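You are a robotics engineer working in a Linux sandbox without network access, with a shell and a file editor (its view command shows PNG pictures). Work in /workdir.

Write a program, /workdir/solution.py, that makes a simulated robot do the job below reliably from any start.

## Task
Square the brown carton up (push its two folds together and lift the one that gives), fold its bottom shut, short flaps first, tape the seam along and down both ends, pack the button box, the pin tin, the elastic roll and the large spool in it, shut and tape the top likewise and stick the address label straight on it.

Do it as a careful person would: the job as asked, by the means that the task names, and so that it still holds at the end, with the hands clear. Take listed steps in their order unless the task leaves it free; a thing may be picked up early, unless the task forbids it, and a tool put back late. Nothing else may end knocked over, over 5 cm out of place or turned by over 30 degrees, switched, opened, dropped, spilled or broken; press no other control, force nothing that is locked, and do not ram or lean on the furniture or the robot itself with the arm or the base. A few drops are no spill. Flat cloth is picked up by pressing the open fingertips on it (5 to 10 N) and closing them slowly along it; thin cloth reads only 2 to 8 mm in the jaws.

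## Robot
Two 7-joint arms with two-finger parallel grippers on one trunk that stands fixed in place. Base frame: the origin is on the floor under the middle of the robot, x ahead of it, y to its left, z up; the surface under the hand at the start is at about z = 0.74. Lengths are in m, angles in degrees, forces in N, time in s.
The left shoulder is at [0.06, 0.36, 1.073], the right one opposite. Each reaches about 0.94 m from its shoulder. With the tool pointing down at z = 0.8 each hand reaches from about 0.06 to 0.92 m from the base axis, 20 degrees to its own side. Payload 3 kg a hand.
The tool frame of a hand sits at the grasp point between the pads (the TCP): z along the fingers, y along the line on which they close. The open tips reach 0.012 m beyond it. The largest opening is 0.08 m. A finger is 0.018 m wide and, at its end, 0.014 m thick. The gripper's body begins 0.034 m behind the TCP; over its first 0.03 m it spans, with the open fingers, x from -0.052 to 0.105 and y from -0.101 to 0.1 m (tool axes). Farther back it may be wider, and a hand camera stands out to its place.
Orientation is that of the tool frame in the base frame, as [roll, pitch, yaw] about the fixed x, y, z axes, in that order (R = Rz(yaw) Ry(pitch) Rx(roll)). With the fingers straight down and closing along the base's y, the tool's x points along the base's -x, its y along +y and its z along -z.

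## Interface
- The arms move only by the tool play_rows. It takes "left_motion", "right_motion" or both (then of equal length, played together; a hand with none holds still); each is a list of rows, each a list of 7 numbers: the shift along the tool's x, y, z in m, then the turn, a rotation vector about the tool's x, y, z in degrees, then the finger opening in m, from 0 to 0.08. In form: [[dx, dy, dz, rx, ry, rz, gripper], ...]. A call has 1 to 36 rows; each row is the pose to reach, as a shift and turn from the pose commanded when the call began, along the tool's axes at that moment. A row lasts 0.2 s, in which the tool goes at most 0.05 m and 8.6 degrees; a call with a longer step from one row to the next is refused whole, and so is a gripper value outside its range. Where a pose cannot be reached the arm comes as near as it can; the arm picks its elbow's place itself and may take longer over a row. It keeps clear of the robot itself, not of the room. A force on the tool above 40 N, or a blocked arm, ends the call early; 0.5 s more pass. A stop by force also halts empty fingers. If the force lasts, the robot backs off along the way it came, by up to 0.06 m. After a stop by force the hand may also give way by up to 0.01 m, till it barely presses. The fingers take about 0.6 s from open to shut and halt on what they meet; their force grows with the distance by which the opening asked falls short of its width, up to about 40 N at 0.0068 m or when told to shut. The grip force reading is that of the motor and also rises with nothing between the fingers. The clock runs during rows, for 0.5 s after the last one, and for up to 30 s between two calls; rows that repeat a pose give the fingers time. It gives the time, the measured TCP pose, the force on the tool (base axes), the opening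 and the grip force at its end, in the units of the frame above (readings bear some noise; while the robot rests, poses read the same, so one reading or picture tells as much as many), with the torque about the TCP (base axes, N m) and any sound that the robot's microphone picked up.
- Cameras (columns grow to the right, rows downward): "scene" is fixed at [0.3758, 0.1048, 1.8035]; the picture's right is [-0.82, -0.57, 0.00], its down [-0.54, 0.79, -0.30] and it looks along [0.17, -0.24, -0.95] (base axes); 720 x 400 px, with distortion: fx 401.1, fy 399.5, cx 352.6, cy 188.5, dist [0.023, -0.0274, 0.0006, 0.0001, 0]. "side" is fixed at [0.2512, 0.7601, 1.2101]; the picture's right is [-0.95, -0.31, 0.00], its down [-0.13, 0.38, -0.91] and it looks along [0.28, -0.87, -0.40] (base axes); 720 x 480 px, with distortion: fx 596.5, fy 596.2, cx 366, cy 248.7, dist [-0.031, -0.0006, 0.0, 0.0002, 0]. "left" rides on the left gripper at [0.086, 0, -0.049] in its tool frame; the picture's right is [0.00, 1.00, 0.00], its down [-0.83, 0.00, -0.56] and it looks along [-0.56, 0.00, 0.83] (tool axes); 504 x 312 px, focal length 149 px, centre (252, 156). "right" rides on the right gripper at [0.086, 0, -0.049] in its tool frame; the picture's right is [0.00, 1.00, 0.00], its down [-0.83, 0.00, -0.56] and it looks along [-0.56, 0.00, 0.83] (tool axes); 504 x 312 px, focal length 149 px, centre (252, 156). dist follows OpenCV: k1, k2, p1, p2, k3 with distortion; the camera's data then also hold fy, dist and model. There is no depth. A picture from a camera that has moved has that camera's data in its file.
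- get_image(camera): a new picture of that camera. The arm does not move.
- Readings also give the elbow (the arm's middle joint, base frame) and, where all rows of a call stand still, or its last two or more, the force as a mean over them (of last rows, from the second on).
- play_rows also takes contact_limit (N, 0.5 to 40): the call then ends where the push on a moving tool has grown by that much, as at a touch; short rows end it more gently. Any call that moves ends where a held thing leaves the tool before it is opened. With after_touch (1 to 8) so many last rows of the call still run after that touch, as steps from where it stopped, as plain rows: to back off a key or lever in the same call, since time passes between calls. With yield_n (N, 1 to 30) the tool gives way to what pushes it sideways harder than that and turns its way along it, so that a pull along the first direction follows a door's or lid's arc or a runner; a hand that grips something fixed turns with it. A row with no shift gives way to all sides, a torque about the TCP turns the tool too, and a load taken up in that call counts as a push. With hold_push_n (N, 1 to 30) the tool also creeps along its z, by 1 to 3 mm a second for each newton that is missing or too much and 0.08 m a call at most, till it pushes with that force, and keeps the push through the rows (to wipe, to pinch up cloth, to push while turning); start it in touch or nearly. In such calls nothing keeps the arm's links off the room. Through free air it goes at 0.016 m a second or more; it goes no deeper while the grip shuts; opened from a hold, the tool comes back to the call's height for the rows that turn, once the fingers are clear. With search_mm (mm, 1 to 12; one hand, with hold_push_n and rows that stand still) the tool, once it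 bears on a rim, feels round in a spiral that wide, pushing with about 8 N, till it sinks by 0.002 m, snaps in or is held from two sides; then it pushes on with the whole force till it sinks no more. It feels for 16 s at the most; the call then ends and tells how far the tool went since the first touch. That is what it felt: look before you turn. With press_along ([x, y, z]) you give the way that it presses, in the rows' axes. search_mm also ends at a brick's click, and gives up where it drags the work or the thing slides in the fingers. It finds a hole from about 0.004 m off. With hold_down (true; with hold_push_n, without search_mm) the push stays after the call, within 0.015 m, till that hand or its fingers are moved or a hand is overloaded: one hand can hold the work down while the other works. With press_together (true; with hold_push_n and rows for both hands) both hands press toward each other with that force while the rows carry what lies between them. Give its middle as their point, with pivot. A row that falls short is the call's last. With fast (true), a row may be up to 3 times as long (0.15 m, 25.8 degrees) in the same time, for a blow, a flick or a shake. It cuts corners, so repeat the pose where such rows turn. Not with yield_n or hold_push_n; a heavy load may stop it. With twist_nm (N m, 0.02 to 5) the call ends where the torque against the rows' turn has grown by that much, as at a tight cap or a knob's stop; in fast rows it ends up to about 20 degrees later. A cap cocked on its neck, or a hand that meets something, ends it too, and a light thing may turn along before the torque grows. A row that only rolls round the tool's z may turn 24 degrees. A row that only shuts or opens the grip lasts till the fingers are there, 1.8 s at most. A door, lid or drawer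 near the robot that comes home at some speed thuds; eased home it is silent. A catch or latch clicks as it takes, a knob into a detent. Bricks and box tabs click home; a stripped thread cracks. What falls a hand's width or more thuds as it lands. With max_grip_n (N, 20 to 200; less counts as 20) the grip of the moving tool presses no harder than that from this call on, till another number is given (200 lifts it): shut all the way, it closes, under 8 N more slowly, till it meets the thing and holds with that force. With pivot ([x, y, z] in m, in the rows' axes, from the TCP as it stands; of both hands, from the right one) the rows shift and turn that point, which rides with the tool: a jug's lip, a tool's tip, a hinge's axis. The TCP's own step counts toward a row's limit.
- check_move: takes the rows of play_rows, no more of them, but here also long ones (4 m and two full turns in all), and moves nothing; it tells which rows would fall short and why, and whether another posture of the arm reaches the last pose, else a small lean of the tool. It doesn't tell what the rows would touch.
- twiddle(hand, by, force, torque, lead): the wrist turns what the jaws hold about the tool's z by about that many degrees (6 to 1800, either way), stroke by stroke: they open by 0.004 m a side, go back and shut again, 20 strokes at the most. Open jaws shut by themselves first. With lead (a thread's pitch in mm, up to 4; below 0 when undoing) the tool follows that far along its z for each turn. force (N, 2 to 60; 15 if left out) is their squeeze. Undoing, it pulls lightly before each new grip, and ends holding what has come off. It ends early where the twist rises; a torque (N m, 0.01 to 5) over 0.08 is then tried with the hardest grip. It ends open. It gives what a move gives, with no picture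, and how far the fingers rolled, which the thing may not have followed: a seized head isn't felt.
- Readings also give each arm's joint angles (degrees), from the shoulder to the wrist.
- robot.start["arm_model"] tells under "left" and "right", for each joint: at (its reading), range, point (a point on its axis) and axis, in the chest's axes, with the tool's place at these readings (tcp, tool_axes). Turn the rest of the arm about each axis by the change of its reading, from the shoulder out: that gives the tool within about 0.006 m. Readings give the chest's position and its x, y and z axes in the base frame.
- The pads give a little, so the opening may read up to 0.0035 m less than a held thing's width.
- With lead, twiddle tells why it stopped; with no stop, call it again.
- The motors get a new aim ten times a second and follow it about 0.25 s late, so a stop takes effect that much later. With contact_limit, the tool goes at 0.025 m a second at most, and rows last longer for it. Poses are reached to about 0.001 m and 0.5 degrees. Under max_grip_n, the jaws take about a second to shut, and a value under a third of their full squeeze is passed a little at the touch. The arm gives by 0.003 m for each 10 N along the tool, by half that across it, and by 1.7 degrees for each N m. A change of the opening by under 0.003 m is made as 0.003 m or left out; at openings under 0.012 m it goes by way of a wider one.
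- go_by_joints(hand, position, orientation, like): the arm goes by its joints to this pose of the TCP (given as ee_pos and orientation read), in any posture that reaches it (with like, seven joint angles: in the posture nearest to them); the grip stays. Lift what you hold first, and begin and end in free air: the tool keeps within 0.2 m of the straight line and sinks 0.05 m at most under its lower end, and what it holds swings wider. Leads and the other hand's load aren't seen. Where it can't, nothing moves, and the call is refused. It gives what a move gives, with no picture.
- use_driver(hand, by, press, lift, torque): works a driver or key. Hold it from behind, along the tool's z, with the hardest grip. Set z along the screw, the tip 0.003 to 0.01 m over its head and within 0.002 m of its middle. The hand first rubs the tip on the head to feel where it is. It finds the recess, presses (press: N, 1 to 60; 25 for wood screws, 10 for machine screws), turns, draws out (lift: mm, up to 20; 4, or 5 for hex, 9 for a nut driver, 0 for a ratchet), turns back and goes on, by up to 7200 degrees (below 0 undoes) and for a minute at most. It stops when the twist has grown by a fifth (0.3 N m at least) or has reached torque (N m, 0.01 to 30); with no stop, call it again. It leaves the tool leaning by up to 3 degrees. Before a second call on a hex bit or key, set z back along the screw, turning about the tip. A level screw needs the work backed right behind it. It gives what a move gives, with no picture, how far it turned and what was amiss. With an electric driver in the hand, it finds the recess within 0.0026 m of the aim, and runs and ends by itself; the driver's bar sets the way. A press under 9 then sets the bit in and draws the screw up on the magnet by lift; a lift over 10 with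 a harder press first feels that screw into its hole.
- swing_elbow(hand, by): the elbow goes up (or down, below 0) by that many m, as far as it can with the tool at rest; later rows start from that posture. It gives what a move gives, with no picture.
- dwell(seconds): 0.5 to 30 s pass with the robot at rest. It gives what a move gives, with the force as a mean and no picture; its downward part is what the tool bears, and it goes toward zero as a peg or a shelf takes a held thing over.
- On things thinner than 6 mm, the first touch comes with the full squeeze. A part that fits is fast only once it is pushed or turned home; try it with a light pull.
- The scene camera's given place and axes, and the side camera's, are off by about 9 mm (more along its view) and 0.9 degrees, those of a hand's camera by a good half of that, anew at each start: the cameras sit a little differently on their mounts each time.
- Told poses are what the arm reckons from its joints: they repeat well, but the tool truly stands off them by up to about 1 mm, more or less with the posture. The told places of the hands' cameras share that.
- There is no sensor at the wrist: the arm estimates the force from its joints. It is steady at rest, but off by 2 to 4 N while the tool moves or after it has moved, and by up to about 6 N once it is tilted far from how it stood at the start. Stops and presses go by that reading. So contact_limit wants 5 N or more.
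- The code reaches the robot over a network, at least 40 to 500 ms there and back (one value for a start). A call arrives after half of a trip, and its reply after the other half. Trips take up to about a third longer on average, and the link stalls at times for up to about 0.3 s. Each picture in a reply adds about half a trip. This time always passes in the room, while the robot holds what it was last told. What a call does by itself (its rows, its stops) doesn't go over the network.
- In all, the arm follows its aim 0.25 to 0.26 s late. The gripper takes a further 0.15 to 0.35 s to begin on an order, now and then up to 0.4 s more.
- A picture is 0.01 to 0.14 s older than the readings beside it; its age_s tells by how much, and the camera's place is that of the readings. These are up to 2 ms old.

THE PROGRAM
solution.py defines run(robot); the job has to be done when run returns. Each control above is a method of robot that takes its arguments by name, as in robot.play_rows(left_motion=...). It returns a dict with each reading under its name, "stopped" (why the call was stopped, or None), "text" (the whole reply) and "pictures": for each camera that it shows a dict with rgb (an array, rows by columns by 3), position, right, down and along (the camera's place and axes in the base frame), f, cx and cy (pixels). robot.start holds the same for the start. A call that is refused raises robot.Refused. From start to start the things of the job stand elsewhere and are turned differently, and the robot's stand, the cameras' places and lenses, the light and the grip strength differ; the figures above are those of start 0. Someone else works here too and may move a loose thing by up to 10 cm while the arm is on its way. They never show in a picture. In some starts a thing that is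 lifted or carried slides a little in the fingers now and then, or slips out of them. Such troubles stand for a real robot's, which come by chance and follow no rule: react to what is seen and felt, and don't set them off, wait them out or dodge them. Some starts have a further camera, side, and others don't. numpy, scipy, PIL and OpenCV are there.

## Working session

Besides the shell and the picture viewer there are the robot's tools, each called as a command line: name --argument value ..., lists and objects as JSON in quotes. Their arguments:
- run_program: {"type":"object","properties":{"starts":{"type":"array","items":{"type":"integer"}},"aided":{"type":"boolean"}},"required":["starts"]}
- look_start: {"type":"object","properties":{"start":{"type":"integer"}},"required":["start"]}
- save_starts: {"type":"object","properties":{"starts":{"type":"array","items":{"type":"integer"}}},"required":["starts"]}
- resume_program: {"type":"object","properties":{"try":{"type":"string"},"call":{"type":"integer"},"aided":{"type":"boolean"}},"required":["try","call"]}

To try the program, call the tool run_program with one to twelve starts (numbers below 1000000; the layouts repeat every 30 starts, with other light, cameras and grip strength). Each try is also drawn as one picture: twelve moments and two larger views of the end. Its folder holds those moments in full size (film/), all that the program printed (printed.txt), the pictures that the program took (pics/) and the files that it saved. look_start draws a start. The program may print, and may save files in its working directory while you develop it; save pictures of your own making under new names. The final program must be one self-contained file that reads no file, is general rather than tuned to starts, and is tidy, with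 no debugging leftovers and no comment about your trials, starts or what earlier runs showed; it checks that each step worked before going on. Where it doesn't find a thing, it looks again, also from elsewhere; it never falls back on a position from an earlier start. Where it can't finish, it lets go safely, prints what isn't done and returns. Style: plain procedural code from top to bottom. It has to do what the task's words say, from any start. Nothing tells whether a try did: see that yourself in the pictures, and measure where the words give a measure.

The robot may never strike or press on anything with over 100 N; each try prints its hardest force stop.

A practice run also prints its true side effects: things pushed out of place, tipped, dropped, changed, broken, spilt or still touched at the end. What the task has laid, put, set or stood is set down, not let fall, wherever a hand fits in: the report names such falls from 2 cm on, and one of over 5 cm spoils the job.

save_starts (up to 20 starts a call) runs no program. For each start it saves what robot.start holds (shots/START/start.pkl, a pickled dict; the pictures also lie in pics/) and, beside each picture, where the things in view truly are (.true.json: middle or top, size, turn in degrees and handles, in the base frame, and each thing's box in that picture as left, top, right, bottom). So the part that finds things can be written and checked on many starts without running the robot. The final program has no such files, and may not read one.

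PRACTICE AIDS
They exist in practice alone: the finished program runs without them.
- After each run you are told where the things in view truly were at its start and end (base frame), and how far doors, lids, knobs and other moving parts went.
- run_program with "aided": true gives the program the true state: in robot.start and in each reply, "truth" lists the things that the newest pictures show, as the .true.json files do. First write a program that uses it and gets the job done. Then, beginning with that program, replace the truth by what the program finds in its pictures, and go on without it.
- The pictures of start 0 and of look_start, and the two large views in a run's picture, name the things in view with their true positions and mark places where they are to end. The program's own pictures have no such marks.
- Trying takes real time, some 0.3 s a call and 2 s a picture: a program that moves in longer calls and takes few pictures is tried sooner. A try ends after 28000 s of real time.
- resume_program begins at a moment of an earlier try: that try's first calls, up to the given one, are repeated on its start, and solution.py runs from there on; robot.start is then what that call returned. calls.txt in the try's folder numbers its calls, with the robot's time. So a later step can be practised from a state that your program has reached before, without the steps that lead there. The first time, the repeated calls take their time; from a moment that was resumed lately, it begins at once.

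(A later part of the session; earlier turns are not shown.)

```bash
cd /workdir; cat src/10_base.py src/20_vision.py
```

```text
"""Set up a flat carton, tape its bottom, pack four notions in it, tape its top and label it."""
import cv2
import numpy as np
from scipy.optimize import least_squares
from scipy.spatial.transform import Rotation

X, Y, Z = np.eye(3)
HANDS = ("left", "right")
SIDE = {"left": 1, "right": -1}

TABLE = 0.74
TIP = 0.012                      # the fingertips reach this far beyond the TCP
HALF_LONG, HALF_SHORT = 0.102, 0.072   # from the carton's middle to the mid-planes of its walls
WALL, FLAP, CARD = 0.101, 0.07, 0.0035
HOME = (0, 5, 0, 125, 0, 50, 0)          # joint angles with the elbow up and the tool down

# The robot, its last reply, the poses and openings last commanded, and what has been found so far.
S = {}


class Trouble(Exception):
    """A step did not work."""


# ---------------------------------------------------------------- geometry

def vec(*values):
    return np.array(values, float)


def unit(v):
    return np.asarray(v, float) / np.linalg.norm(v)


def rot(axis, degrees):
    return Rotation.from_rotvec(unit(axis) * np.radians(degrees)).as_matrix()


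def heading(yaw):
    return vec(np.cos(np.radians(yaw)), np.sin(np.radians(yaw)), 0)


def wrap(angle, period=360):
    return (angle + period / 2) % period - period / 2


def at(p, z):
    return vec(p[0], p[1], z)


def frame(z, x):
    z = unit(z)
    x = unit(x - z * (x @ z))
    return np.c_[x, np.cross(z, x), z]


def aim(yaw, slope):
    """The tool pointing towards yaw, slope degrees below the horizon, its camera on top."""
    return rot(Z, yaw) @ rot(Y, slope) @ frame(X, Z)


def down(yaw=0):
    """The tool pointing straight down, its camera looking towards yaw."""
    return rot(Z, yaw) @ frame(-Z, -X)


def angle_between(A, B):
    return np.degrees(Rotation.from_matrix(A.T @ B).magnitude())


def yaw_of(direction):
    return np.degrees(np.arctan2(direction[1], direction[0]))


def wrist_turn(hand, A, B):
    """The turn about the upright from A to B that stays within the wrist's range; 0 unless both point down."""
    if max(A[2, 2], B[2, 2]) > -0.8:
        return 0.0
    middle = -65 * SIDE[hand]
    return wrap(yaw_of(-B[:, 0]) - middle) - wrap(yaw_of(-A[:, 0]) - middle)


def blend(hand, a, b, share):
    spin = wrist_turn(hand, a[1], b[1])
    rest = Rotation.from_matrix(a[1].T @ rot(Z, -spin) @ b[1]).as_rotvec()
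    return a[0] + (b[0] - a[0]) * share, rot(Z, spin * share) @ a[1] @ Rotation.from_rotvec(rest * share).as_matrix()


def fingertips(R, opening):
    """The outer corners of the two fingertips, from the TCP."""
    return np.array([[x, y * (opening / 2 + 0.014), TIP] for x in (0.009, -0.009) for y in (1, -1)]) @ R.T


def lowest_point(R, opening):
    corners = fingertips(R, opening)
    return corners[corners[:, 2] < corners[:, 2].min() + 1e-4].mean(0)


# ---------------------------------------------------------------- moving

def measured(hand):
    reply = S["reply"]
    return (np.array(reply[hand + "_ee_pos"]),
            Rotation.from_euler("xyz", reply[hand + "_orientation"], degrees=True).as_matrix())


def force(hand):
    return np.array(S["reply"][hand + "_force"])


def width(hand):
    return S["reply"][hand + "_width"]


def place_of(hand):
    return S["pose"][hand][0]


def turn_of(hand):
    return S["pose"][hand][1]


def take_reply(reply):
    S["reply"] = reply
    S["heard"] += " ".join(line for line in reply["text"].split("\n") if line.startswith("heard"))


def plan_rows(paths, step, turn):
    """Cuts the hands' lists of waypoints (position, orientation[, opening]) into rows of equal number."""
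    now = {hand: S["pose"][hand] for hand in paths}
    opening = dict(S["opening"])
    rows = {hand: [] for hand in paths}
    for i in range(max(len(path) for path in paths.values())):
        goal, count = {}, 1
        for hand, path in paths.items():
            p, R, *grip = path[min(i, len(path) - 1)]
            goal[hand] = (now[hand][0] if p is None else p, now[hand][1] if R is None else R)
            opening[hand] = grip[0] if grip else opening[hand]
            A, B = now[hand][1], goal[hand][1]
            spin = wrist_turn(hand, A, B)
            count = max(count, np.linalg.norm(goal[hand][0] - now[hand][0]) / step,
                        (abs(spin) + angle_between(rot(Z, spin) @ A, B)) / turn)
        count = int(np.ceil(count - 1e-6))
        for hand in paths:
            rows[hand] += [blend(hand, now[hand], goal[hand], k / count) + (opening[hand],)
                           for k in range(1, count + 1)]
        now = goal
    return rows


def move(left=None, right=None, step=0.045, turn=8.0, hold=0, may_stop=False, **options):
    """Takes the hands through their waypoints together. Tells whether it was stopped, where it may be."""
    paths = {hand: path if isinstance(path, list) else [path]
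             for hand, path in zip(HANDS, (left, right)) if path is not None}
    rows = {hand: r + r[-1:] * hold for hand, r in plan_rows(paths, step, turn).items()}
    total, first = len(next(iter(rows.values()))), 0
    while first < total:
        end = first + 1
        while end < min(total, first + 36) and all(angle_between(turn_of(h), rows[h][end][1]) < 170 for h in rows):
            end += 1
        motions = {}
        for hand in rows:
            p0, R0 = S["pose"][hand]
            motions[hand + "_motion"] = [
                np.r_[R0.T @ (p - p0), np.degrees(Rotation.from_matrix(R0.T @ R).as_rotvec()), grip].tolist()
                for p, R, grip in rows[hand][first:end]]
        take_reply(S["robot"].play_rows(**motions, **options))
        stopped = S["reply"]["stopped"]
        if not stopped and "out of reach" in S["reply"]["text"]:
            if any(np.linalg.norm(measured(hand)[0] - rows[hand][end - 1][0]) > 0.006 for hand in rows):
                stopped = "a pose is out of reach"
        for hand in rows:
            p, R, S["opening"][hand] = rows[hand][end - 1]
            S["pose"][hand] = measured(hand) if stopped else (p, R)
        if stopped and not may_stop:
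            raise Trouble(stopped)
        if stopped:
            return True
        first = end
    return False


def go(hand, p=None, R=None, opening=None, **options):
    return move(**{hand: (p, R) if opening is None else (p, R, opening)}, **options)


def shift(hand, by, **options):
    return go(hand, place_of(hand) + by, **options)


def both(poses, **options):
    """Moves through a list of {hand: waypoint}."""
    return move(**{hand: [pose[hand] for pose in poses] for hand in HANDS}, **options)


def touch(hand, by, limit=6, step=0.003):
    """Moves until something is felt."""
    if not shift(hand, by, step=step, contact_limit=limit, may_stop=True):
        raise Trouble(f"the {hand} hand felt nothing where it should have")


def reach(hand, p, R, posture=HOME):
    """Goes through free air by the joints, so that the arm ends near a known posture."""
    orientation = Rotation.from_matrix(R).as_euler("xyz", degrees=True)
    try:
        take_reply(S["robot"].go_by_joints(hand=hand, position=p.tolist(), orientation=orientation.tolist(),
                                           like=list(posture)))
    except S["robot"].Refused:
        go(hand, p, R)
    else:
        S["pose"][hand] = measured(hand)
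        if S["reply"]["stopped"]:
            raise Trouble(S["reply"]["stopped"])


def wait(seconds):
    take_reply(S["robot"].dwell(seconds=seconds))


def begin(robot):
    S.update(robot=robot, reply=robot.start, heard="")
    S["pose"] = {hand: measured(hand) for hand in HANDS}
    S["opening"] = {hand: 0.08 for hand in HANDS}
# ---------------------------------------------------------------- seeing

# A view holds maps of how much each pixel looks like an edge of some direction or like some colour.
# A model is an array with a row for each point: its place, the way of its edge, its map and its weight.
EDGE_MAPS = 12
MOUNT, MOUNT_AXES = vec(0.086, 0, -0.049), frame(vec(-0.562, 0, 0.827), Y)
COLOURS = ("card", "wood", "red", "orange", "blue", "yellow", "white", "dark")


def camera(view):
    """The true place and axes of the camera that took the view."""
    error = S["mount"][view["hand"]]
    return view["origin"] + view["axes"] @ error[:3], view["axes"] @ Rotation.from_rotvec(error[3:]).as_matrix()


def project(view, points):
    origin, axes = camera(view)
    q = (points - origin) @ axes
    pixels = view["centre"] + view["focal"] * q[..., :2] / np.maximum(q[..., 2:], 1e-3)
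    return pixels.clip(-999, 1999).astype(np.float32)


def sample(image, pixels, outside=0.0):
    flat = pixels.reshape(-1, pixels.shape[-2], 2)
    values = cv2.remap(image, flat, None, cv2.INTER_LINEAR, borderValue=(outside,) * 3)
    return values.reshape(pixels.shape[:-1] + image.shape[2:])


def corners(xs, ys, zs):
    return np.array([[x, y, z] for x in xs for y in ys for z in zs], float)


def free_pixels(view):
    """1 where the hand's own fingers and body do not hide the room."""
    p, R = view["tool"]
    half = view["opening"] / 2
    parts = [corners((-0.03, 0.03), (-0.1, 0.1), (-0.033, -0.06))]
    for side in (1, -1):
        parts.append(np.r_[corners((-0.012, 0.012), (side * (half - 0.002), side * (half + 0.017)), (0.015, -0.01)),
                           corners((-0.014, 0.014), (side * half, side * (half + 0.031)), (-0.035,))])
    free = np.ones(view["rgb"].shape[:2], np.float32)
    for part in parts:
        cv2.fillConvexPoly(free, cv2.convexHull(project(view, p + part @ R.T).astype(np.int32)), 0)
    return free


def tones(rgb):
    """Brightness, redness and yellowness, as logarithms."""
    red, green, blue = np.moveaxis(np.log(rgb + 4), -1, 0)
    return np.stack([green, red - green, green - blue], -1)


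def edge_maps(rgb):
    level = cv2.GaussianBlur(rgb, (0, 0), 4) + 12
    slopes = [cv2.Sobel(rgb, -1, i, 1 - i, scale=1 / 8) / level for i in (1, 0)]
    slopes = [s @ np.float32([[0.3, 2, 0], [0.4, -2, 1.5], [0.3, 0, -1.5]]) for s in slopes]
    angles = np.arange(EDGE_MAPS) * np.pi / EDGE_MAPS
    across = np.array([np.linalg.norm(slopes[1] * np.cos(a) - slopes[0] * np.sin(a), axis=2) for a in angles])
    strength = np.maximum(across - 0.7 * np.roll(across, EDGE_MAPS // 2, 0) - 0.005, 0)
    return strength / (strength + 0.06)


def colour_maps(tone):
    """From -1 to 1 for each of COLOURS; tone is taken relative to the table's."""
    light, red, yellow = np.moveaxis(tone, -1, 0)
    warm = red + yellow
    card = np.minimum.reduce([(warm - 0.09) / 0.05, (0.45 - red) / 0.1, (0.55 - yellow) / 0.1, (light + 1.7) / 0.3])
    wood = np.minimum.reduce([(0.09 - warm) / 0.05, (warm + 0.17) / 0.05, (0.08 - abs(red)) / 0.03, (light + 0.9) / 0.2])
    maps = [card, wood,
            np.minimum((red - 0.68) / 0.15, (0.35 - yellow) / 0.15),
            np.minimum.reduce([(yellow - 0.45) / 0.15, (red - 0.16) / 0.08, (0.75 - red) / 0.1]),
            np.minimum((-0.62 - warm) / 0.15, (light + 1.3) / 0.3),
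            np.minimum.reduce([(yellow - 0.35) / 0.15, (0.2 - red) / 0.08, (light + 0.8) / 0.2]),
            np.minimum.reduce([(-0.15 - warm) / 0.07, (warm + 0.55) / 0.1, (light + 0.15) / 0.2]),
            (-0.75 - light) / 0.3]
    return np.clip(maps, -1, 1)


def table_tone(view, tone):
    """The table's tone: the commonest hue on the plane before the robot, where it is well lit."""
    pixels = project(view, corners(np.linspace(0.4, 0.9, 50), np.linspace(-0.6, 0.4, 100), (TABLE,)))
    seen = sample(tone, pixels)[sample(view["free"], pixels) > 0.99]
    seen = seen[seen[:, 1] + seen[:, 2] > np.percentile(seen[:, 1] + seen[:, 2], 20)]
    light = seen[seen[:, 0] > np.percentile(seen[:, 0], 65)]
    return np.median(light, 0) - vec(0.05, 0, 0)


def make_view(hand, picture, opening):
    rgb = cv2.GaussianBlur(picture["rgb"].astype(np.float32), (0, 0), 0.6)
    origin, axes = np.array(picture["position"]), np.array([picture[k] for k in ("right", "down", "along")]).T
    view = {"hand": hand, "rgb": rgb, "opening": opening, "origin": origin, "axes": axes,
            "tool": (origin - axes @ MOUNT_AXES.T @ MOUNT, axes @ MOUNT_AXES.T),
            "focal": picture["f"], "centre": vec(picture["cx"], picture["cy"])}
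    view["free"] = free_pixels(view)
    tone = tones(cv2.GaussianBlur(rgb, (0, 0), 0.8))
    view["tone"] = (tone - table_tone(view, tone)).astype(np.float32)
    view["maps"] = np.concatenate([edge_maps(rgb), colour_maps(view["tone"])]).astype(np.float32)
    return view


def look(hand):
    picture = S["robot"].get_image(camera=hand)["pictures"][hand]
    return make_view(hand, picture, width(hand))


def edges(*points, closed=False, spacing=0.005):
    """The part of a model that expects an edge along a line through these points."""
    points = np.array(points + points[:1] * closed, float)
    rows = []
        count = max(1, round(np.linalg.norm(b - a) / spacing))
        rows += [np.r_[a + (b - a) * (k + 0.5) / count, unit(b - a), -1, 1] for k in range(count)]
    return np.array(rows)


def patch(points, colour, weight=1.0):
    """The part of a model that expects a colour at these points, or any other if the weight is below 0."""
    return np.array([np.r_[p, X, EDGE_MAPS + COLOURS.index(colour), weight / len(points)] for p in points])


def rectangle(half_x, half_y, z):
    return corners((half_x, -half_x), (half_y, -half_y), (z,))[[0, 1, 3, 2]]


def circle(radius, z, count=24):
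    return np.array([at(radius * heading(360 * k / count), z) for k in range(count)])


def placed(points, pose):
    """Points over the table in a thing's own axes, in the base frame; pose is x, y and yaw."""
    return points @ rot(Z, pose[2]).T + at(pose, TABLE)


def hidden(points, origin, faces):
    """Which points lie behind one of the rectangular faces, seen from origin."""
    covered = np.zeros(len(points), bool)
    rays = points - origin
    for face in faces:
        a, b = face[1] - face[0], face[3] - face[0]
        normal = unit(np.cross(a, b))
        share = (face[0] - origin) @ normal / (rays @ normal + 1e-12)
        hit = origin + share[:, None] * rays - face[0]
        covered |= ((share > 0) & ((1 - share) * abs(rays @ normal) > 0.001)
                    & (0 < hit @ a) & (hit @ a < a @ a) & (0 < hit @ b) & (hit @ b < b @ b))
    return covered


def in_sight(view, model, pose, faces):
    """The model's rows that its own faces do not hide, with places and ways in the base frame."""
    rows = np.c_[placed(model[:, :3], pose), model[:, 3:6] @ rot(Z, pose[2]).T, model[:, 6:]]
    keep = ~hidden(rows[:, :3], camera(view)[0], [placed(face, pose) for face in faces])
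    return rows[keep], keep


def on_maps(view, rows, pixels):
    """What the rows' maps show at these pixels, and how far each pixel is in sight."""
    du, dv = (project(view, rows[:, :3] + 0.002 * rows[:, 3:6]) - project(view, rows[:, :3])).T
    layer = np.where(rows[:, 6] < 0, np.round(np.arctan2(dv, du) / np.pi * EDGE_MAPS) % EDGE_MAPS, rows[:, 6])
    height, breadth = view["free"].shape
    seen = sample(view["free"], pixels)
    stacked = pixels + np.c_[0 * layer, layer * height].astype(np.float32)
    return sample(view["maps"].reshape(-1, breadth), stacked) * seen, seen


def scores(views, thing, pose, shifts=np.zeros((1, 3))):
    """How well a thing, a model with its faces, fits the views at each of the shifts from a pose."""
    total, weight = 0, 0.1 * abs(thing[0][:, 7]).sum()
    for view in views:
        rows, _ = in_sight(view, thing[0], pose, thing[1])
        if len(rows):
            values, seen = on_maps(view, rows, project(view, rows[:, :3] + shifts[:, None]))
            total, weight = total + values @ rows[:, 7], weight + seen @ abs(rows[:, 7])
    return total / weight + np.zeros(len(shifts))


def search(views, thing, pose, spans, step, turn):
    """The pose that fits best within spans (in x, y and yaw) of the given one, and its score."""
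    xs, ys, turns = (size * np.arange(-round(span / size), round(span / size) + 1)
                     for span, size in zip(spans, (step, step, turn)))
    shifts = corners(xs, ys, (0,))
    table = np.array([scores(views, thing, pose + t * Z, shifts) for t in turns])
    i, j = np.unravel_index(table.argmax(), table.shape)
    return pose + shifts[j] + turns[i] * Z, table[i, j]


def nearest_edges(view, rows, span):
    """For each row the pixel of the best edge within span pixels of it, that edge's normal and its strength."""
    pixels = project(view, rows[:, :3])
    du, dv = (project(view, rows[:, :3] + 0.002 * rows[:, 3:6]) - pixels).T
    normals = np.c_[-dv, du] / (np.hypot(du, dv)[:, None] + 1e-6)
    offsets = np.arange(-span - 1.5, span + 1.6, 0.25, dtype=np.float32)[:, None]
    values, seen = on_maps(view, rows, pixels + offsets[..., None] * normals)
    best = (values * np.exp(-0.3 * (offsets / span) ** 2) * (abs(offsets) <= span)).argmax(0)
    peak = values[best, np.arange(len(rows))]
    share = np.maximum(values - 0.8 * peak, 0) * (abs(offsets - offsets[best, 0]) <= 1.5) + 1e-9
    offset = (share * offsets).sum(0) / share.sum(0)
    return pixels + offset[:, None] * normals, normals, np.clip(3 * peak - 0.6, 0, 1) * (seen.min(0) > 0.99)


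def refine(views, things, poses, pad_views=()):
    """Fits the things' poses to the edges by least squares, and the mounts of the cameras that took pad_views."""
    hands = [view["hand"] for view in pad_views]
    units = np.r_[[0.005, 0.005, 0.005, 0.005, 0.005, 0.005] * len(hands), [0.02, 0.02, 20] * len(things)]
    values = np.r_[[v for hand in hands for v in S["mount"][hand]], np.ravel(poses)] / units
    prior = np.r_[np.zeros(6 * len(hands)), values[6 * len(hands):]]

    def apply(values):
        S["mount"].update(zip(hands, (values * units)[:6 * len(hands)].reshape(-1, 6)))
        return (values * units)[6 * len(hands):].reshape(-1, 3)

    def residuals(values):
        now = apply(values)
        return np.concatenate([values - prior] + [
            ((project(view, points if i is None else placed(points, now[i])) - pixels) * normals).sum(1) * strength
            for view, i, points, pixels, normals, strength in pairs])

    for span in (3, 2, 1.5):
        pairs = []
        for view in pad_views:
            rows = pad_rows(view)
            rows = rows[rows[:, 6] < 0]
            pairs.append((view, None, rows[:, :3], *nearest_edges(unmasked(view), rows, span)))
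        for i, ((model, faces), pose) in enumerate(zip(things, apply(values))):
            model = model[model[:, 6] < 0]
            for view in views:
                rows, keep = in_sight(view, model, pose, faces)
                if len(rows):
                    pairs.append((view, i, model[keep, :3], *nearest_edges(view, rows, span)))
        values = least_squares(residuals, values, loss="soft_l1", f_scale=0.4, diff_step=None, max_nfev=12,
                               jac=lambda v: np.array([(residuals(v + d) - residuals(v - d)) / 0.04
                                                       for d in 0.02 * np.eye(len(v))]).T).x
    return apply(values)


def fit(views, thing, pose, span=0.012, turn=6):
    """Moves a thing to where it fits best near the given pose. Returns that pose and its score."""
    pose, _ = search(views, thing, pose, (span, span, turn), 0.003, np.degrees(0.003 / abs(thing[0][:, :2]).max()))
    pose = refine(views, [thing], [pose])[0]
    return pose, scores(views, thing, pose)[0]


def pad_rows(view):
    """The model of the dark finger pads, in the base frame."""
    parts = []
    for side in (1, -1):
        inner, outer, finger = side * (view["opening"] / 2 + vec(0.0015, 0.0087, 0.0137))
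        parts += [edges((0.0088, inner, 0.0076), (0.0088, outer, 0.0076), (0.0088, outer, -0.0065),
                        (-0.0088, outer, -0.0065), (-0.0088, inner, -0.0065), spacing=0.002),
                  edges((0.0088, finger, 0.0076), (0.0088, finger, -0.0025), spacing=0.002),
                  patch(corners((0.007,), np.linspace(inner, outer, 5)[1:-1], (0.005, 0, -0.005)), "dark", 5)]
    model, (p, R) = np.vstack(parts), view["tool"]
    return np.c_[p + model[:, :3] @ R.T, model[:, 3:6] @ R.T, model[:, 6:]]


def unmasked(view):
    return dict(view, free=np.ones_like(view["free"]))


def find_pads(views):
    """Finds roughly how a hand's camera truly sits, from where its pictures show the finger pads."""
    shifts = corners(*[np.arange(-0.018, 0.0181, 0.0012)] * 3)
    total = 0
    for view in views:
        rows = pad_rows(view)
        pixels = project(view, rows[:, :3] - (shifts @ view["axes"].T)[:, None])
        total += on_maps(unmasked(view), rows, pixels)[0] @ rows[:, 7]
    S["mount"][views[0]["hand"]][:3] += shifts[total.argmax()]
    for view in views:
        view["free"] = free_pixels(view)
```

```bash
cd /workdir; cat src/50_carton.py
```

```text
# ---------------------------------------------------------------- the carton's shape

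def rest_pose(hand):
    return vec(0.45, S["spot"][1] + SIDE[hand] * 0.4, 1.08), down(0), 0.08


def plan_places():
    """Chooses where the carton lies, is turned over and is taped, between the gun and the things on the left."""
    edge, right, left = S["edge"], S["right_limit"], S["left_limit"]

    def between(low, high):
        return float(np.clip(-0.2, low, high)) if low <= high else (low + high) / 2

    S["flat_spot"] = vec(edge + 0.105, between(right + 0.19, left - 0.215), TABLE)
    S["spot"] = vec(max(edge + 0.115, 0.46), between(right + 0.15, left - 0.24), TABLE)
    S["tape_spot"] = vec(0.58 + 0.45 * (edge - 0.395), between(right + 0.13, left - 0.19), TABLE)
    S["tape_yaw"] = 3 - 100 * (edge - 0.395)


def drag_flat(middle, yaw):
    """Slides the flat carton to its place, square to the robot, under the open right fingertips."""
    goal = S["flat_spot"]
    turn = np.clip(-yaw, -85, 85)
    start_yaw = np.clip(0, -40 - min(turn, 0), 120 - max(turn, 0))
    start_yaw += wrap(yaw - start_yaw, 90)
    go("right", at(middle, 0.80), down(start_yaw), 0.08)
    go("right", at(middle, 0.775), step=0.02)
    touch("right", -0.022 * Z)
    low = place_of("right")[2] - 0.004
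    go("right", at(middle, low), step=0.002, hold=1)
    move(right=[(at(middle + (goal - middle) * min(1, 1.6 * s), low), down(start_yaw + turn * s))
                for s in np.linspace(0, 1, 9)[1:]], step=0.015, turn=4, hold=1)
    shift("right", 0.03 * Z, step=0.01)


def square_up(middle):
    """Pushes the two folds together, lifts the right one and bends the tube over so that it stays square."""
    x, fold = middle[0], middle[1] + 0.171
    room = float(np.clip(fold - (S["left_limit"] - 0.155), 0, 0.12))

    def stop(y, lean, z=0.0):
        R = rot(X, -lean) @ down(-90)
        tip = vec(x, y, TABLE + z + 0.0012 + 0.018 * np.sin(np.radians(lean)))
        return tip - R @ vec(-0.009, 0, TIP), R, 0.0

    def lifter(y, a, more=0.0, press=1.0):
        wall = rot(X, -a) @ -Y
        corner = vec(x, y - 0.202, TABLE + CARD) + 0.14 * wall
        squeeze = np.interp(a, (0, 5, 10, 17, 30, 45, 78, 100),
                            (0.012, 0.025 + more, 0.026 + more, 0.0205, 0.006, 0.003, 0.002, 0))
        load = np.interp(a, (55, 75, 105, 130), (0, 0.0045, 0.005, 0.002))
        R = rot(X, -np.interp(a, (32, 72), (8, 45))) @ down(90)
        contact = vec(-0.009, 0, TIP - np.interp(a, (0, 10, 45), (0.002, 0.0055, 0.012)))
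        return corner + press * (squeeze * Y - load * wall) - R @ contact, R, 0.0

    def both_at(a, more=0.0):
        y = fold - room * np.interp(a, (36, 52), (0, 1))
        return {"left": stop(y, np.interp(a, (50, 64), (0, 27)), np.interp(a, (24, 34), (0, 0.003))),
                "right": lifter(y, a, more)}

    clear, R, _ = lifter(fold - 0.026, 0)
    move(left=[stop(fold + 0.04, 0, 0.2), stop(fold + 0.012, 0, 0.03)],
         right=[(clear + 0.2 * Z, R, 0.0), (clear + 0.03 * Z, R)])
    for more in (0.0, 0.003, 0.005, None):
        move(left=stop(fold + 0.012, 0), right=(clear, R), step=0.008)
        if more is None:
            raise Trouble("the carton's folds do not give")
        both([both_at(0)], step=0.004, hold=1)
        both([both_at(a, more) for a in np.arange(1, 31, 1.5)], hold=2)
        if force("left")[1] - force("right")[1] < 32:
            break
        both([both_at(a) for a in (25, 20, 15, 10, 5, 0)])
    both([both_at(a) for a in np.arange(32, 79, 2)], step=0.009, turn=4, hold=1)
    fold -= room
    move(left=[stop(fold + 0.02, 27, 0.02), stop(fold + 0.05, 27, 0.12), stop(fold + 0.16, 0, 0.3)], step=0.03)
    move(right=[lifter(fold, a) for a in range(80, 135, 3)], hold=12, may_stop=True)
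    move(right=[lifter(fold, a, press=-0.5) for a in range(126, 81, -4)]
         + [(lifter(fold, 82)[0] + vec(0, -0.02, 0.05), None)])
    return vec(x, fold - 0.11, TABLE)


def wall_hold(middle, yaw, reach, roll, offset):
    """Both hands' fingertips on two opposite walls, which face left and right of the heading yaw."""
    across = heading(yaw + 90)
    up = rot(across, roll) @ Z
    poses = {}
    for hand in HANDS:
        outward = SIDE[hand] * across
        R = frame(-outward * np.cos(np.radians(14)) - up * np.sin(np.radians(14)), up)
        poses[hand] = (middle + offset + outward * reach - R @ vec(0.009, 0, TIP), R, 0.03)
    return poses


def tip_over(middle, yaw, half_width, grip, roll, heights, goal, goal_yaw):
    """Lifts the carton between both hands and turns it a quarter forwards.

    grip is where the fingertips lie, ahead of and above the walls' middle; heights are those of
    that middle over the table before, during and after the turn.
    """
    def pose(p, height, heading_now, angle, gap):
        offset = rot(Z, heading_now) @ rot(Y, angle) @ vec(grip[0], 0, grip[1])
        return wall_hold(at(p, TABLE + height), heading_now, half_width + gap, roll + angle, offset)

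    before, during, after = heights
    squeeze = -0.005
    above = pose(middle, before + 0.17, yaw, 0, 0.05)
    both([{hand: (above[hand][0], rot(X, -SIDE[hand] * 50) @ down(0), 0.03) for hand in HANDS}]
         * bool(turn_of("left")[2, 2] < -0.8) + [above, pose(middle, before + 0.03, yaw, 0, 0.025)])
    both([pose(middle, before, yaw, 0, 0.012)], step=0.02)
    both([pose(middle, before, yaw, 0, squeeze)], step=0.004, hold=1)
    both([pose(middle, before + 0.01, yaw, 0, squeeze)], step=0.005)
    both([pose(middle, during, yaw, 0, squeeze)]
         + [pose(middle + (goal - middle) * s, during, yaw + (goal_yaw - yaw) * s, 90 * s, squeeze)
            for s in np.linspace(0, 1, 16)[1:]]
         + [pose(goal, after + 0.008, goal_yaw, 90, squeeze)], step=0.02)
    both([pose(goal, after - 0.001, goal_yaw, 90, squeeze)], step=0.003, hold=1)
    both([pose(goal, after - 0.001, goal_yaw, 90, 0.012)], step=0.004)
    both([pose(goal, after + 0.02, goal_yaw, 90, 0.025), pose(goal, after + 0.14, goal_yaw, 90, 0.05)])


def on_flap(hinge, outward, angle, radius, R, gap=0.0, opening=0.0):
    """The leading fingertip on the outer face of a flap that is turned in by angle, radius from its hinge."""
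    s, c = np.sin(np.radians(angle)), np.cos(np.radians(angle))
    along, normal = Z * c - outward * s, outward * c + Z * s
    corners = fingertips(R, opening)
    leading = corners.mean(0) - np.sign(R[:, 1] @ outward) * opening / 2 * R[:, 1]
    return (hinge + along * (radius - leading @ along)
            + normal * (CARD / 2 + gap - (corners @ normal).min()), R, opening)


def fold_short_flaps(middle, yaw, hinge_height):
    """Folds in the two short flaps, left and right of the heading yaw, together, so that the carton stays put."""
    def pose(angle, gap=0.0, rise=0.0):
        poses = {}
        for hand in HANDS:
            outward = SIDE[hand] * heading(yaw + 90)
            R = rot(heading(yaw), -SIDE[hand] * 48) @ down(yaw)
            poses[hand] = on_flap(at(middle, hinge_height + rise) + outward * HALF_LONG, outward, angle, 0.045, R, gap)
        return poses

    both([pose(0, 0.04, 0.09), pose(0, 0.02)])
    both([pose(a) for a in np.linspace(0, 105, 16)], step=0.007, hold=5)
    both([pose(a) for a in np.linspace(105, 40, 7)] + [pose(30, 0.02, 0.03), pose(0, 0.04, 0.09)], step=0.02)


def holding_pose(middle, yaw, top, along, across, direction, slope, height):
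    """The left fingertips, spread, on the carton's top; direction and slope tell how the hand points."""
    R = aim(yaw + direction, slope)
    p = at(middle, top + height) + along * heading(yaw) + across * heading(yaw + 90)
    return p - lowest_point(R, 0.06), R, 0.06


def shut_long_flaps(middle, yaw, hinge_height):
    """Folds in both long flaps and leaves the left hand astride the seam, holding them down."""
    def pose(hand, angle, gap=0.0, rise=0.0):
        outward = SIDE[hand] * heading(yaw + 90)
        R = rot(heading(yaw), -SIDE[hand] * 55) @ down(yaw - SIDE[hand] * 90)
        hinge = at(middle, hinge_height + rise) + outward * HALF_SHORT + 0.025 * heading(yaw)
        return on_flap(hinge, outward, angle, 0.055, R, gap)

    def poses(*values):
        return {hand: pose(hand, *values) for hand in HANDS}

    def sweep(angle, gap=0.0, rise=0.0):
        hinge = at(middle, hinge_height + rise) + HALF_SHORT * heading(yaw + 90) - 0.066 * heading(yaw)
        return on_flap(hinge, heading(yaw + 90), angle, 0.05, aim(yaw - 47, 40), gap, 0.06)

    both([poses(0, 0.05, 0.09), poses(0, 0.03)])
    both([poses(a) for a in np.linspace(0, 96, 16)], step=0.007, hold=10)
    move(left=[pose("left", a) for a in (80, 60, 40, 20)] + [pose("left", 0, 0.05, 0.1)], step=0.02)
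    reach("left", *sweep(0, 0.04, 0.1)[:2], (41, 34, -2, 111, 126, 19, -2))
    move(left=[sweep(10, 0.02, 0.02), sweep(20, 0.005)])
    top = hinge_height + CARD / 2
    move(left=[sweep(a) for a in range(25, 90, 8)]
         + [holding_pose(middle, yaw, top, -0.062, v, -47, 40, h) for v, h in ((0.03, 0.002), (0, 0.002), (0, -0.01))],
         step=0.007, hold=1)
    move(right=[pose("right", 90, 0.02), pose("right", 0, 0.05, 0.1)], step=0.02)


def crease_short_flaps(middle, yaw, hinge_height):
    """Bends each short flap far in, between the right fingers astride its wall, so that it stays down."""
    across, R = heading(yaw + 90), down(yaw)
    for side in (1, -1):
        wall = middle + side * HALF_LONG * across - 0.036 * heading(yaw)
        astride, low = wall - side * 0.011 * across, hinge_height - 0.014
        go("right", at(astride, hinge_height + 0.065), R, 0.042)
        go("right", at(astride, low + 0.016), step=0.012)
        go("right", at(astride, low), step=0.005, hold=1)
        for inward, opening in ((0.013, 0.03), (0.007, 0.018)):
            go("right", at(wall - side * inward * across, low), opening=opening, hold=3, may_stop=True)
        wait(1.5)
        go("right", at(astride, low), opening=0.042, hold=3)
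        go("right", at(astride, hinge_height + 0.065), step=0.02)


def swing_round(middle, yaw, tips, goal, goal_yaw):
    """Turns and slides the standing carton by a long flap; yaw is the heading of its length."""
    def pose(s, rise):
        now = yaw + (goal_yaw - yaw) * s
        return at(middle + (goal - middle) * s + HALF_SHORT * heading(now + 90), tips - 0.014 + rise), down(now)

    go("right", *pose(0, 0.06), 0.05)
    go("right", *pose(0, 0), step=0.02)
    go("right", opening=0.0, hold=4)
    if not 0.001 < width("right") < 0.008:
        raise Trouble("the long flap is not between the fingers")
    move(right=[pose(s, 0.001) for s in np.linspace(0, 1, 16)] + [pose(1, 0)], step=0.012, hold=2)
    go("right", opening=0.04, hold=3)
    go("right", *pose(1, 0.06))
```

```bash
cd /workdir; cat src/60_tape.py src/70_pack.py src/80_label.py
```

```text
# ---------------------------------------------------------------- taping

GUN_GRIP = vec(-0.038, -0.0172, 0.029)    # on its handle, from its middle, the roller lying ahead
ROLLER = vec(-0.181, -0.034, 0)           # in the tool's axes
ROLLER_RADIUS = 0.011


def gun_rest_pose(rise):
    middle, yaw = S["gun"]
    return at(middle, TABLE + rise) + rot(Z, yaw) @ GUN_GRIP, down(yaw)


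def gun_carry_pose():
    return at(S["tape_spot"] + vec(-0.08, -0.2, 0), 1.08), rot(X, 90) @ down(0)


def take_gun():
    reach("right", *gun_rest_pose(0.25))
    go("right", *gun_rest_pose(0.1), 0.05)
    go("right", *gun_rest_pose(0), step=0.015, hold=1)
    go("right", opening=0.0, hold=5)
    if not 0.018 < width("right") < 0.026:
        raise Trouble("the tape gun's handle is not between the fingers")
    go("right", *gun_rest_pose(0.02), step=0.005)
    move(right=[gun_rest_pose(0.1), gun_carry_pose()], step=0.02)


def put_gun_back():
    move(right=[gun_carry_pose(), gun_rest_pose(0.1), gun_rest_pose(0.012)], step=0.02)
    go("right", *gun_rest_pose(0), step=0.003, hold=2)
    go("right", opening=0.05, hold=4)
    go("right", *gun_rest_pose(0.1), step=0.02)


def tape_seam(middle, yaw, top):
    """Lays one strip up the far wall, along the seam and down the near wall, while the left hand holds."""
    along, across = heading(yaw), heading(yaw + 90)
    end = HALF_LONG + CARD / 2

    def gun(s, height, swing):
        """The roller s beyond the carton's middle and height over its top, the gun swung away by swing."""
        R = rot(across, -swing) @ frame(across, Z)
        return at(middle, top + height) + s * along - R @ ROLLER, R

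    def corner(side, angle, swing, radius):
        s, c = np.sin(np.radians(angle)), np.cos(np.radians(angle))
        return gun(side * (end - 0.003 + (radius + 0.003) * s), -0.003 + (radius + 0.003) * c, swing)

    def holder(*values):
        return holding_pose(middle, yaw, top, *values)

    def roll_on_wall(side, heights, swing, gap, push):
        """Rolls over an end wall, closing in wherever the push on it is too light. Returns the last gap."""
        free = force("right") @ along
        for height in heights:
            go("right", *gun(side * (end + gap), height, swing), step=0.004, hold=1)
            while side * (force("right") @ along - free) < push and gap > -0.008:
                gap -= 0.0015
                go("right", *gun(side * (end + gap), height, swing), hold=1)
        return gap

    on_seam, beside_seam = (-0.062, 0, -47, 40), (0.0, 0.055, -90, 35)
    move(right=[gun(0.1, 0.13, 30), gun(end + 0.045, 0.06, -20), gun(end + 0.025, -0.055, -30)], step=0.03)
    S["heard"] = ""
    gap = roll_on_wall(1, (-0.055, -0.035, -0.008), -30, 0.004, 4.5)
    move(right=[corner(1, a, -a / 3, np.interp(a, (0, 90), (0.008, gap + 0.003))) for a in (72, 54, 36, 18, 0)],
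         step=0.004, turn=4, hold=1)
    go("right", *gun(0.015, 0.008, 12), step=0.008, hold=1)

    move(left=[holder(*on_seam, 0.03), holder(-0.062, 0.1, -60, 40, 0.05), holder(0, 0.1, -90, 35, 0.04),
               holder(*beside_seam, 0.01)], step=0.02)
    go("left", *holder(*beside_seam, -0.013), step=0.005, hold=1)

    go("right", *gun(0.003 - end, 0.008, 55), step=0.008, hold=1)
    move(right=[corner(-1, a, 55 + a / 3, 0.014) for a in (30, 60, 90)] + [gun(-end - 0.014, -0.011, 85)],
         step=0.005, turn=4, hold=1)
    gap = roll_on_wall(-1, (-0.011, -0.025, -0.042, -0.058), 82, 0.007, 4.5)
    S["heard"] = ""
    for swing in (42, 37, 32, 27, 22, 17):
        go("right", *gun(-end - gap - 0.002, -0.058, swing), step=0.012, turn=4, hold=1)
        if "snap" in S["heard"]:
            break
    move(right=[gun(-end - 0.04, -0.058, swing), gun(-end - 0.05, 0.08, swing)], step=0.015)
    move(left=[holder(*beside_seam, 0.03), holder(0, 0.15, -90, 45, 0.15)], step=0.02)
# ---------------------------------------------------------------- packing

BOARD_TOP = TABLE + 0.008
RIM = TABLE + 0.105              # the hinges of the upright carton's long flaps


def spread_long_flaps(middle, yaw):
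    """Bends both long flaps far out and down, so that they stay level and a hand can come down to the rim."""
    def pose(angle, gap=0.0, rise=0.0):
        poses = {}
        for hand in HANDS:
            outward = SIDE[hand] * heading(yaw + 90)
            R = rot(heading(yaw), -SIDE[hand] * 15) @ down(yaw - SIDE[hand] * 90)
            poses[hand] = on_flap(at(middle, RIM + rise) + outward * HALF_SHORT, -outward, angle, 0.052, R, gap)
        return poses

    both([pose(0, -0.05, 0.12), pose(0, 0.012, 0.04)])
    both([pose(0, 0.012)], step=0.015)
    both([pose(a) for a in np.linspace(0, 156, 24)], step=0.008, hold=15)
    both([pose(a) for a in np.linspace(156, 80, 10)] + [pose(80, 0.02, 0.1)], step=0.02)


def raise_long_flap(hand, middle, yaw):
    """Stands the level long flap on the hand's side up again, turning it about its hinge between the fingers."""
    outward = SIDE[hand] * heading(yaw + 90)
    hinge = at(middle, RIM) + outward * HALF_SHORT + 0.03 * heading(yaw)

    def way(angle):
        return rot(heading(yaw), SIDE[hand] * angle) @ Z

    def pose(angle, lean, depth):
        """The flap's edge on the outer finger, depth from its tip; angle and lean count inwards from the upright."""
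        gap = 0.025 * np.tan(np.radians(lean - angle))
        p = hinge + FLAP * way(angle) + (TIP - depth) * way(lean) + gap / 2 * way(lean + 90)
        return p, rot(heading(yaw), SIDE[hand] * lean) @ down(yaw)

    move(**{hand: [pose(-87, -32, -0.1) + (0.066,), pose(-87, -32, -0.015)]})
    go(hand, *pose(-87, -32, 0.026), step=0.012)
    go(hand, opening=0.039, hold=2)
    move(**{hand: [pose(-32 - np.degrees(np.arctan((g - CARD) / 0.025)), -32, 0.023) + (g,)
                   for g in np.linspace(0.033, 0.013, 6)]}, step=0.003)
    go(hand, *pose(-32, -32, 0.021), 0.0, step=0.004, hold=3)
    if not 0.001 < width(hand) < 0.008:
        raise Trouble("the long flap is not between the fingers")
    move(**{hand: [pose(a, a, 0.021) for a in range(-22, 29, 10)]}, turn=5, hold=20)
    move(**{hand: [pose(a, a, 0.021) for a in (15, 0, -12)]})
    go(hand, opening=0.04, hold=2)
    go(hand, *pose(-12, -12, -0.06))


def pack(middle, yaw, size, top, height, goal, goal_yaw, carton):
    """Takes a thing from above, the fingers closing across the heading yaw, and lets it into the carton."""
    R, grip = down(yaw), top + 0.002
    carry = RIM + 0.04 + height
    move(left=[(at(middle, carry), R, 0.08), (at(middle, grip + 0.05), R, min(size + 0.024, 0.08))])
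    go("left", at(middle, grip), step=0.012, hold=1)
    go("left", opening=0.0, hold=6, max_grip_n=20)
    if abs(width("left") - size) > 0.007:
        raise Trouble("missed")
    shift("left", 0.02 * Z, step=0.006)
    entry = carton + 0.7 * (goal - carton)
    beside = entry + 0.2 * Y
    R = down(goal_yaw)
    move(left=[(at(middle, carry), down(yaw)), (at(beside, carry), R), (at(entry, carry), R)], step=0.025)
    move(left=[(at(entry, 0.86), R), (at(goal, 0.835), R)], step=0.012)
    shift("left", -0.03 * Z, step=0.003, contact_limit=7, may_stop=True)
    go("left", opening=size + 0.006, hold=4)
    move(left=[(at(entry, 0.86), R), (at(entry, 0.9), R), (at(beside, 0.92), R)], step=0.025)
# ---------------------------------------------------------------- labelling

LABEL_TOP = TABLE + 0.075
LABEL_LONG, LABEL_SHORT, LABEL_END = 0.114, 0.076, 0.038     # the end is the part that is turned up in the grip
LABEL_POSTURE = (35, 35, 0, 110, -100, 36, 40)


def label_hold(bend, yaw):
    """The left fingers over and under the label's end, which is turned up at the point bend."""
    R = aim(yaw, 38) @ rot(Z, -90)
    return bend - (TIP + 0.021) * R[:, 2], R


def take_label(middle, yaw):
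    """Pinches the end that stands over the feeder's edge and peels the label off; yaw points away from that end."""
    along = heading(yaw)
    bend = at(middle, LABEL_TOP) - (LABEL_LONG / 2 - LABEL_END) * along
    reach("left", *label_hold(bend - 0.08 * along + 0.1 * Z, yaw), LABEL_POSTURE)
    go("left", *label_hold(bend - 0.04 * along, yaw), 0.058)
    go("left", *label_hold(bend, yaw), step=0.008, hold=1)
    go("left", opening=0.0, hold=5)
    far = bend + (LABEL_LONG - LABEL_END) * along
    move(left=[label_hold(far - rot(heading(yaw + 90), a) @ (far - bend), yaw) for a in (10, 20, 30, 40)]
         + [label_hold(bend + 0.025 * along + 0.08 * Z, yaw)], step=0.007)
    shift("left", 0.08 * Z, step=0.02)


def lay_label(middle, yaw, top):
    """Lays the label on lengthwise, far end first, holds that end down, lets go and presses it on all over."""
    along, across = heading(yaw), heading(yaw + 90)
    far = at(middle, top) + LABEL_LONG / 2 * along

    def hold(angle, rise=0.0):
        return label_hold(far + rise * Z - rot(across, angle) @ along * (LABEL_LONG - LABEL_END - 0.001), yaw)

    def presser(s, height, opening=0.0, lean=0):
        R = rot(across, lean) @ down(yaw + 180)
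        return at(middle, top + height) + s * along - lowest_point(R, opening), R, opening

    move(left=[hold(52, 0.05), hold(52, 0.01)], step=0.025)
    move(left=[hold(a) for a in (52, 42, 32, 22, 12, 4)], step=0.006, hold=1)
    reach("right", *presser(0.07, 0.1, 0.0, 15)[:2])
    go("right", *presser(0.04, 0.012, 0.02, 15), step=0.025)
    go("right", *presser(0.04, -0.003, 0.02, 15), step=0.004, hold=1)
    go("left", opening=0.012, hold=4)
    shift("left", -0.025 * along, step=0.004)
    shift("left", -0.04 * along + 0.08 * Z, step=0.02)
    reach("left", *rest_pose("left")[:2])
    go("right", *presser(0.04, 0.015, 0.02, 15), step=0.01)
    for opening in (0.0, 0.042):
        move(right=[presser(s, height, opening) for s in np.linspace(0.046, -0.046, 5)
                    for height in (0.018, 0.004, -0.003, -0.003, -0.003, 0.018)], step=0.025)
    go("right", *presser(0, 0.12, 0.042))
```

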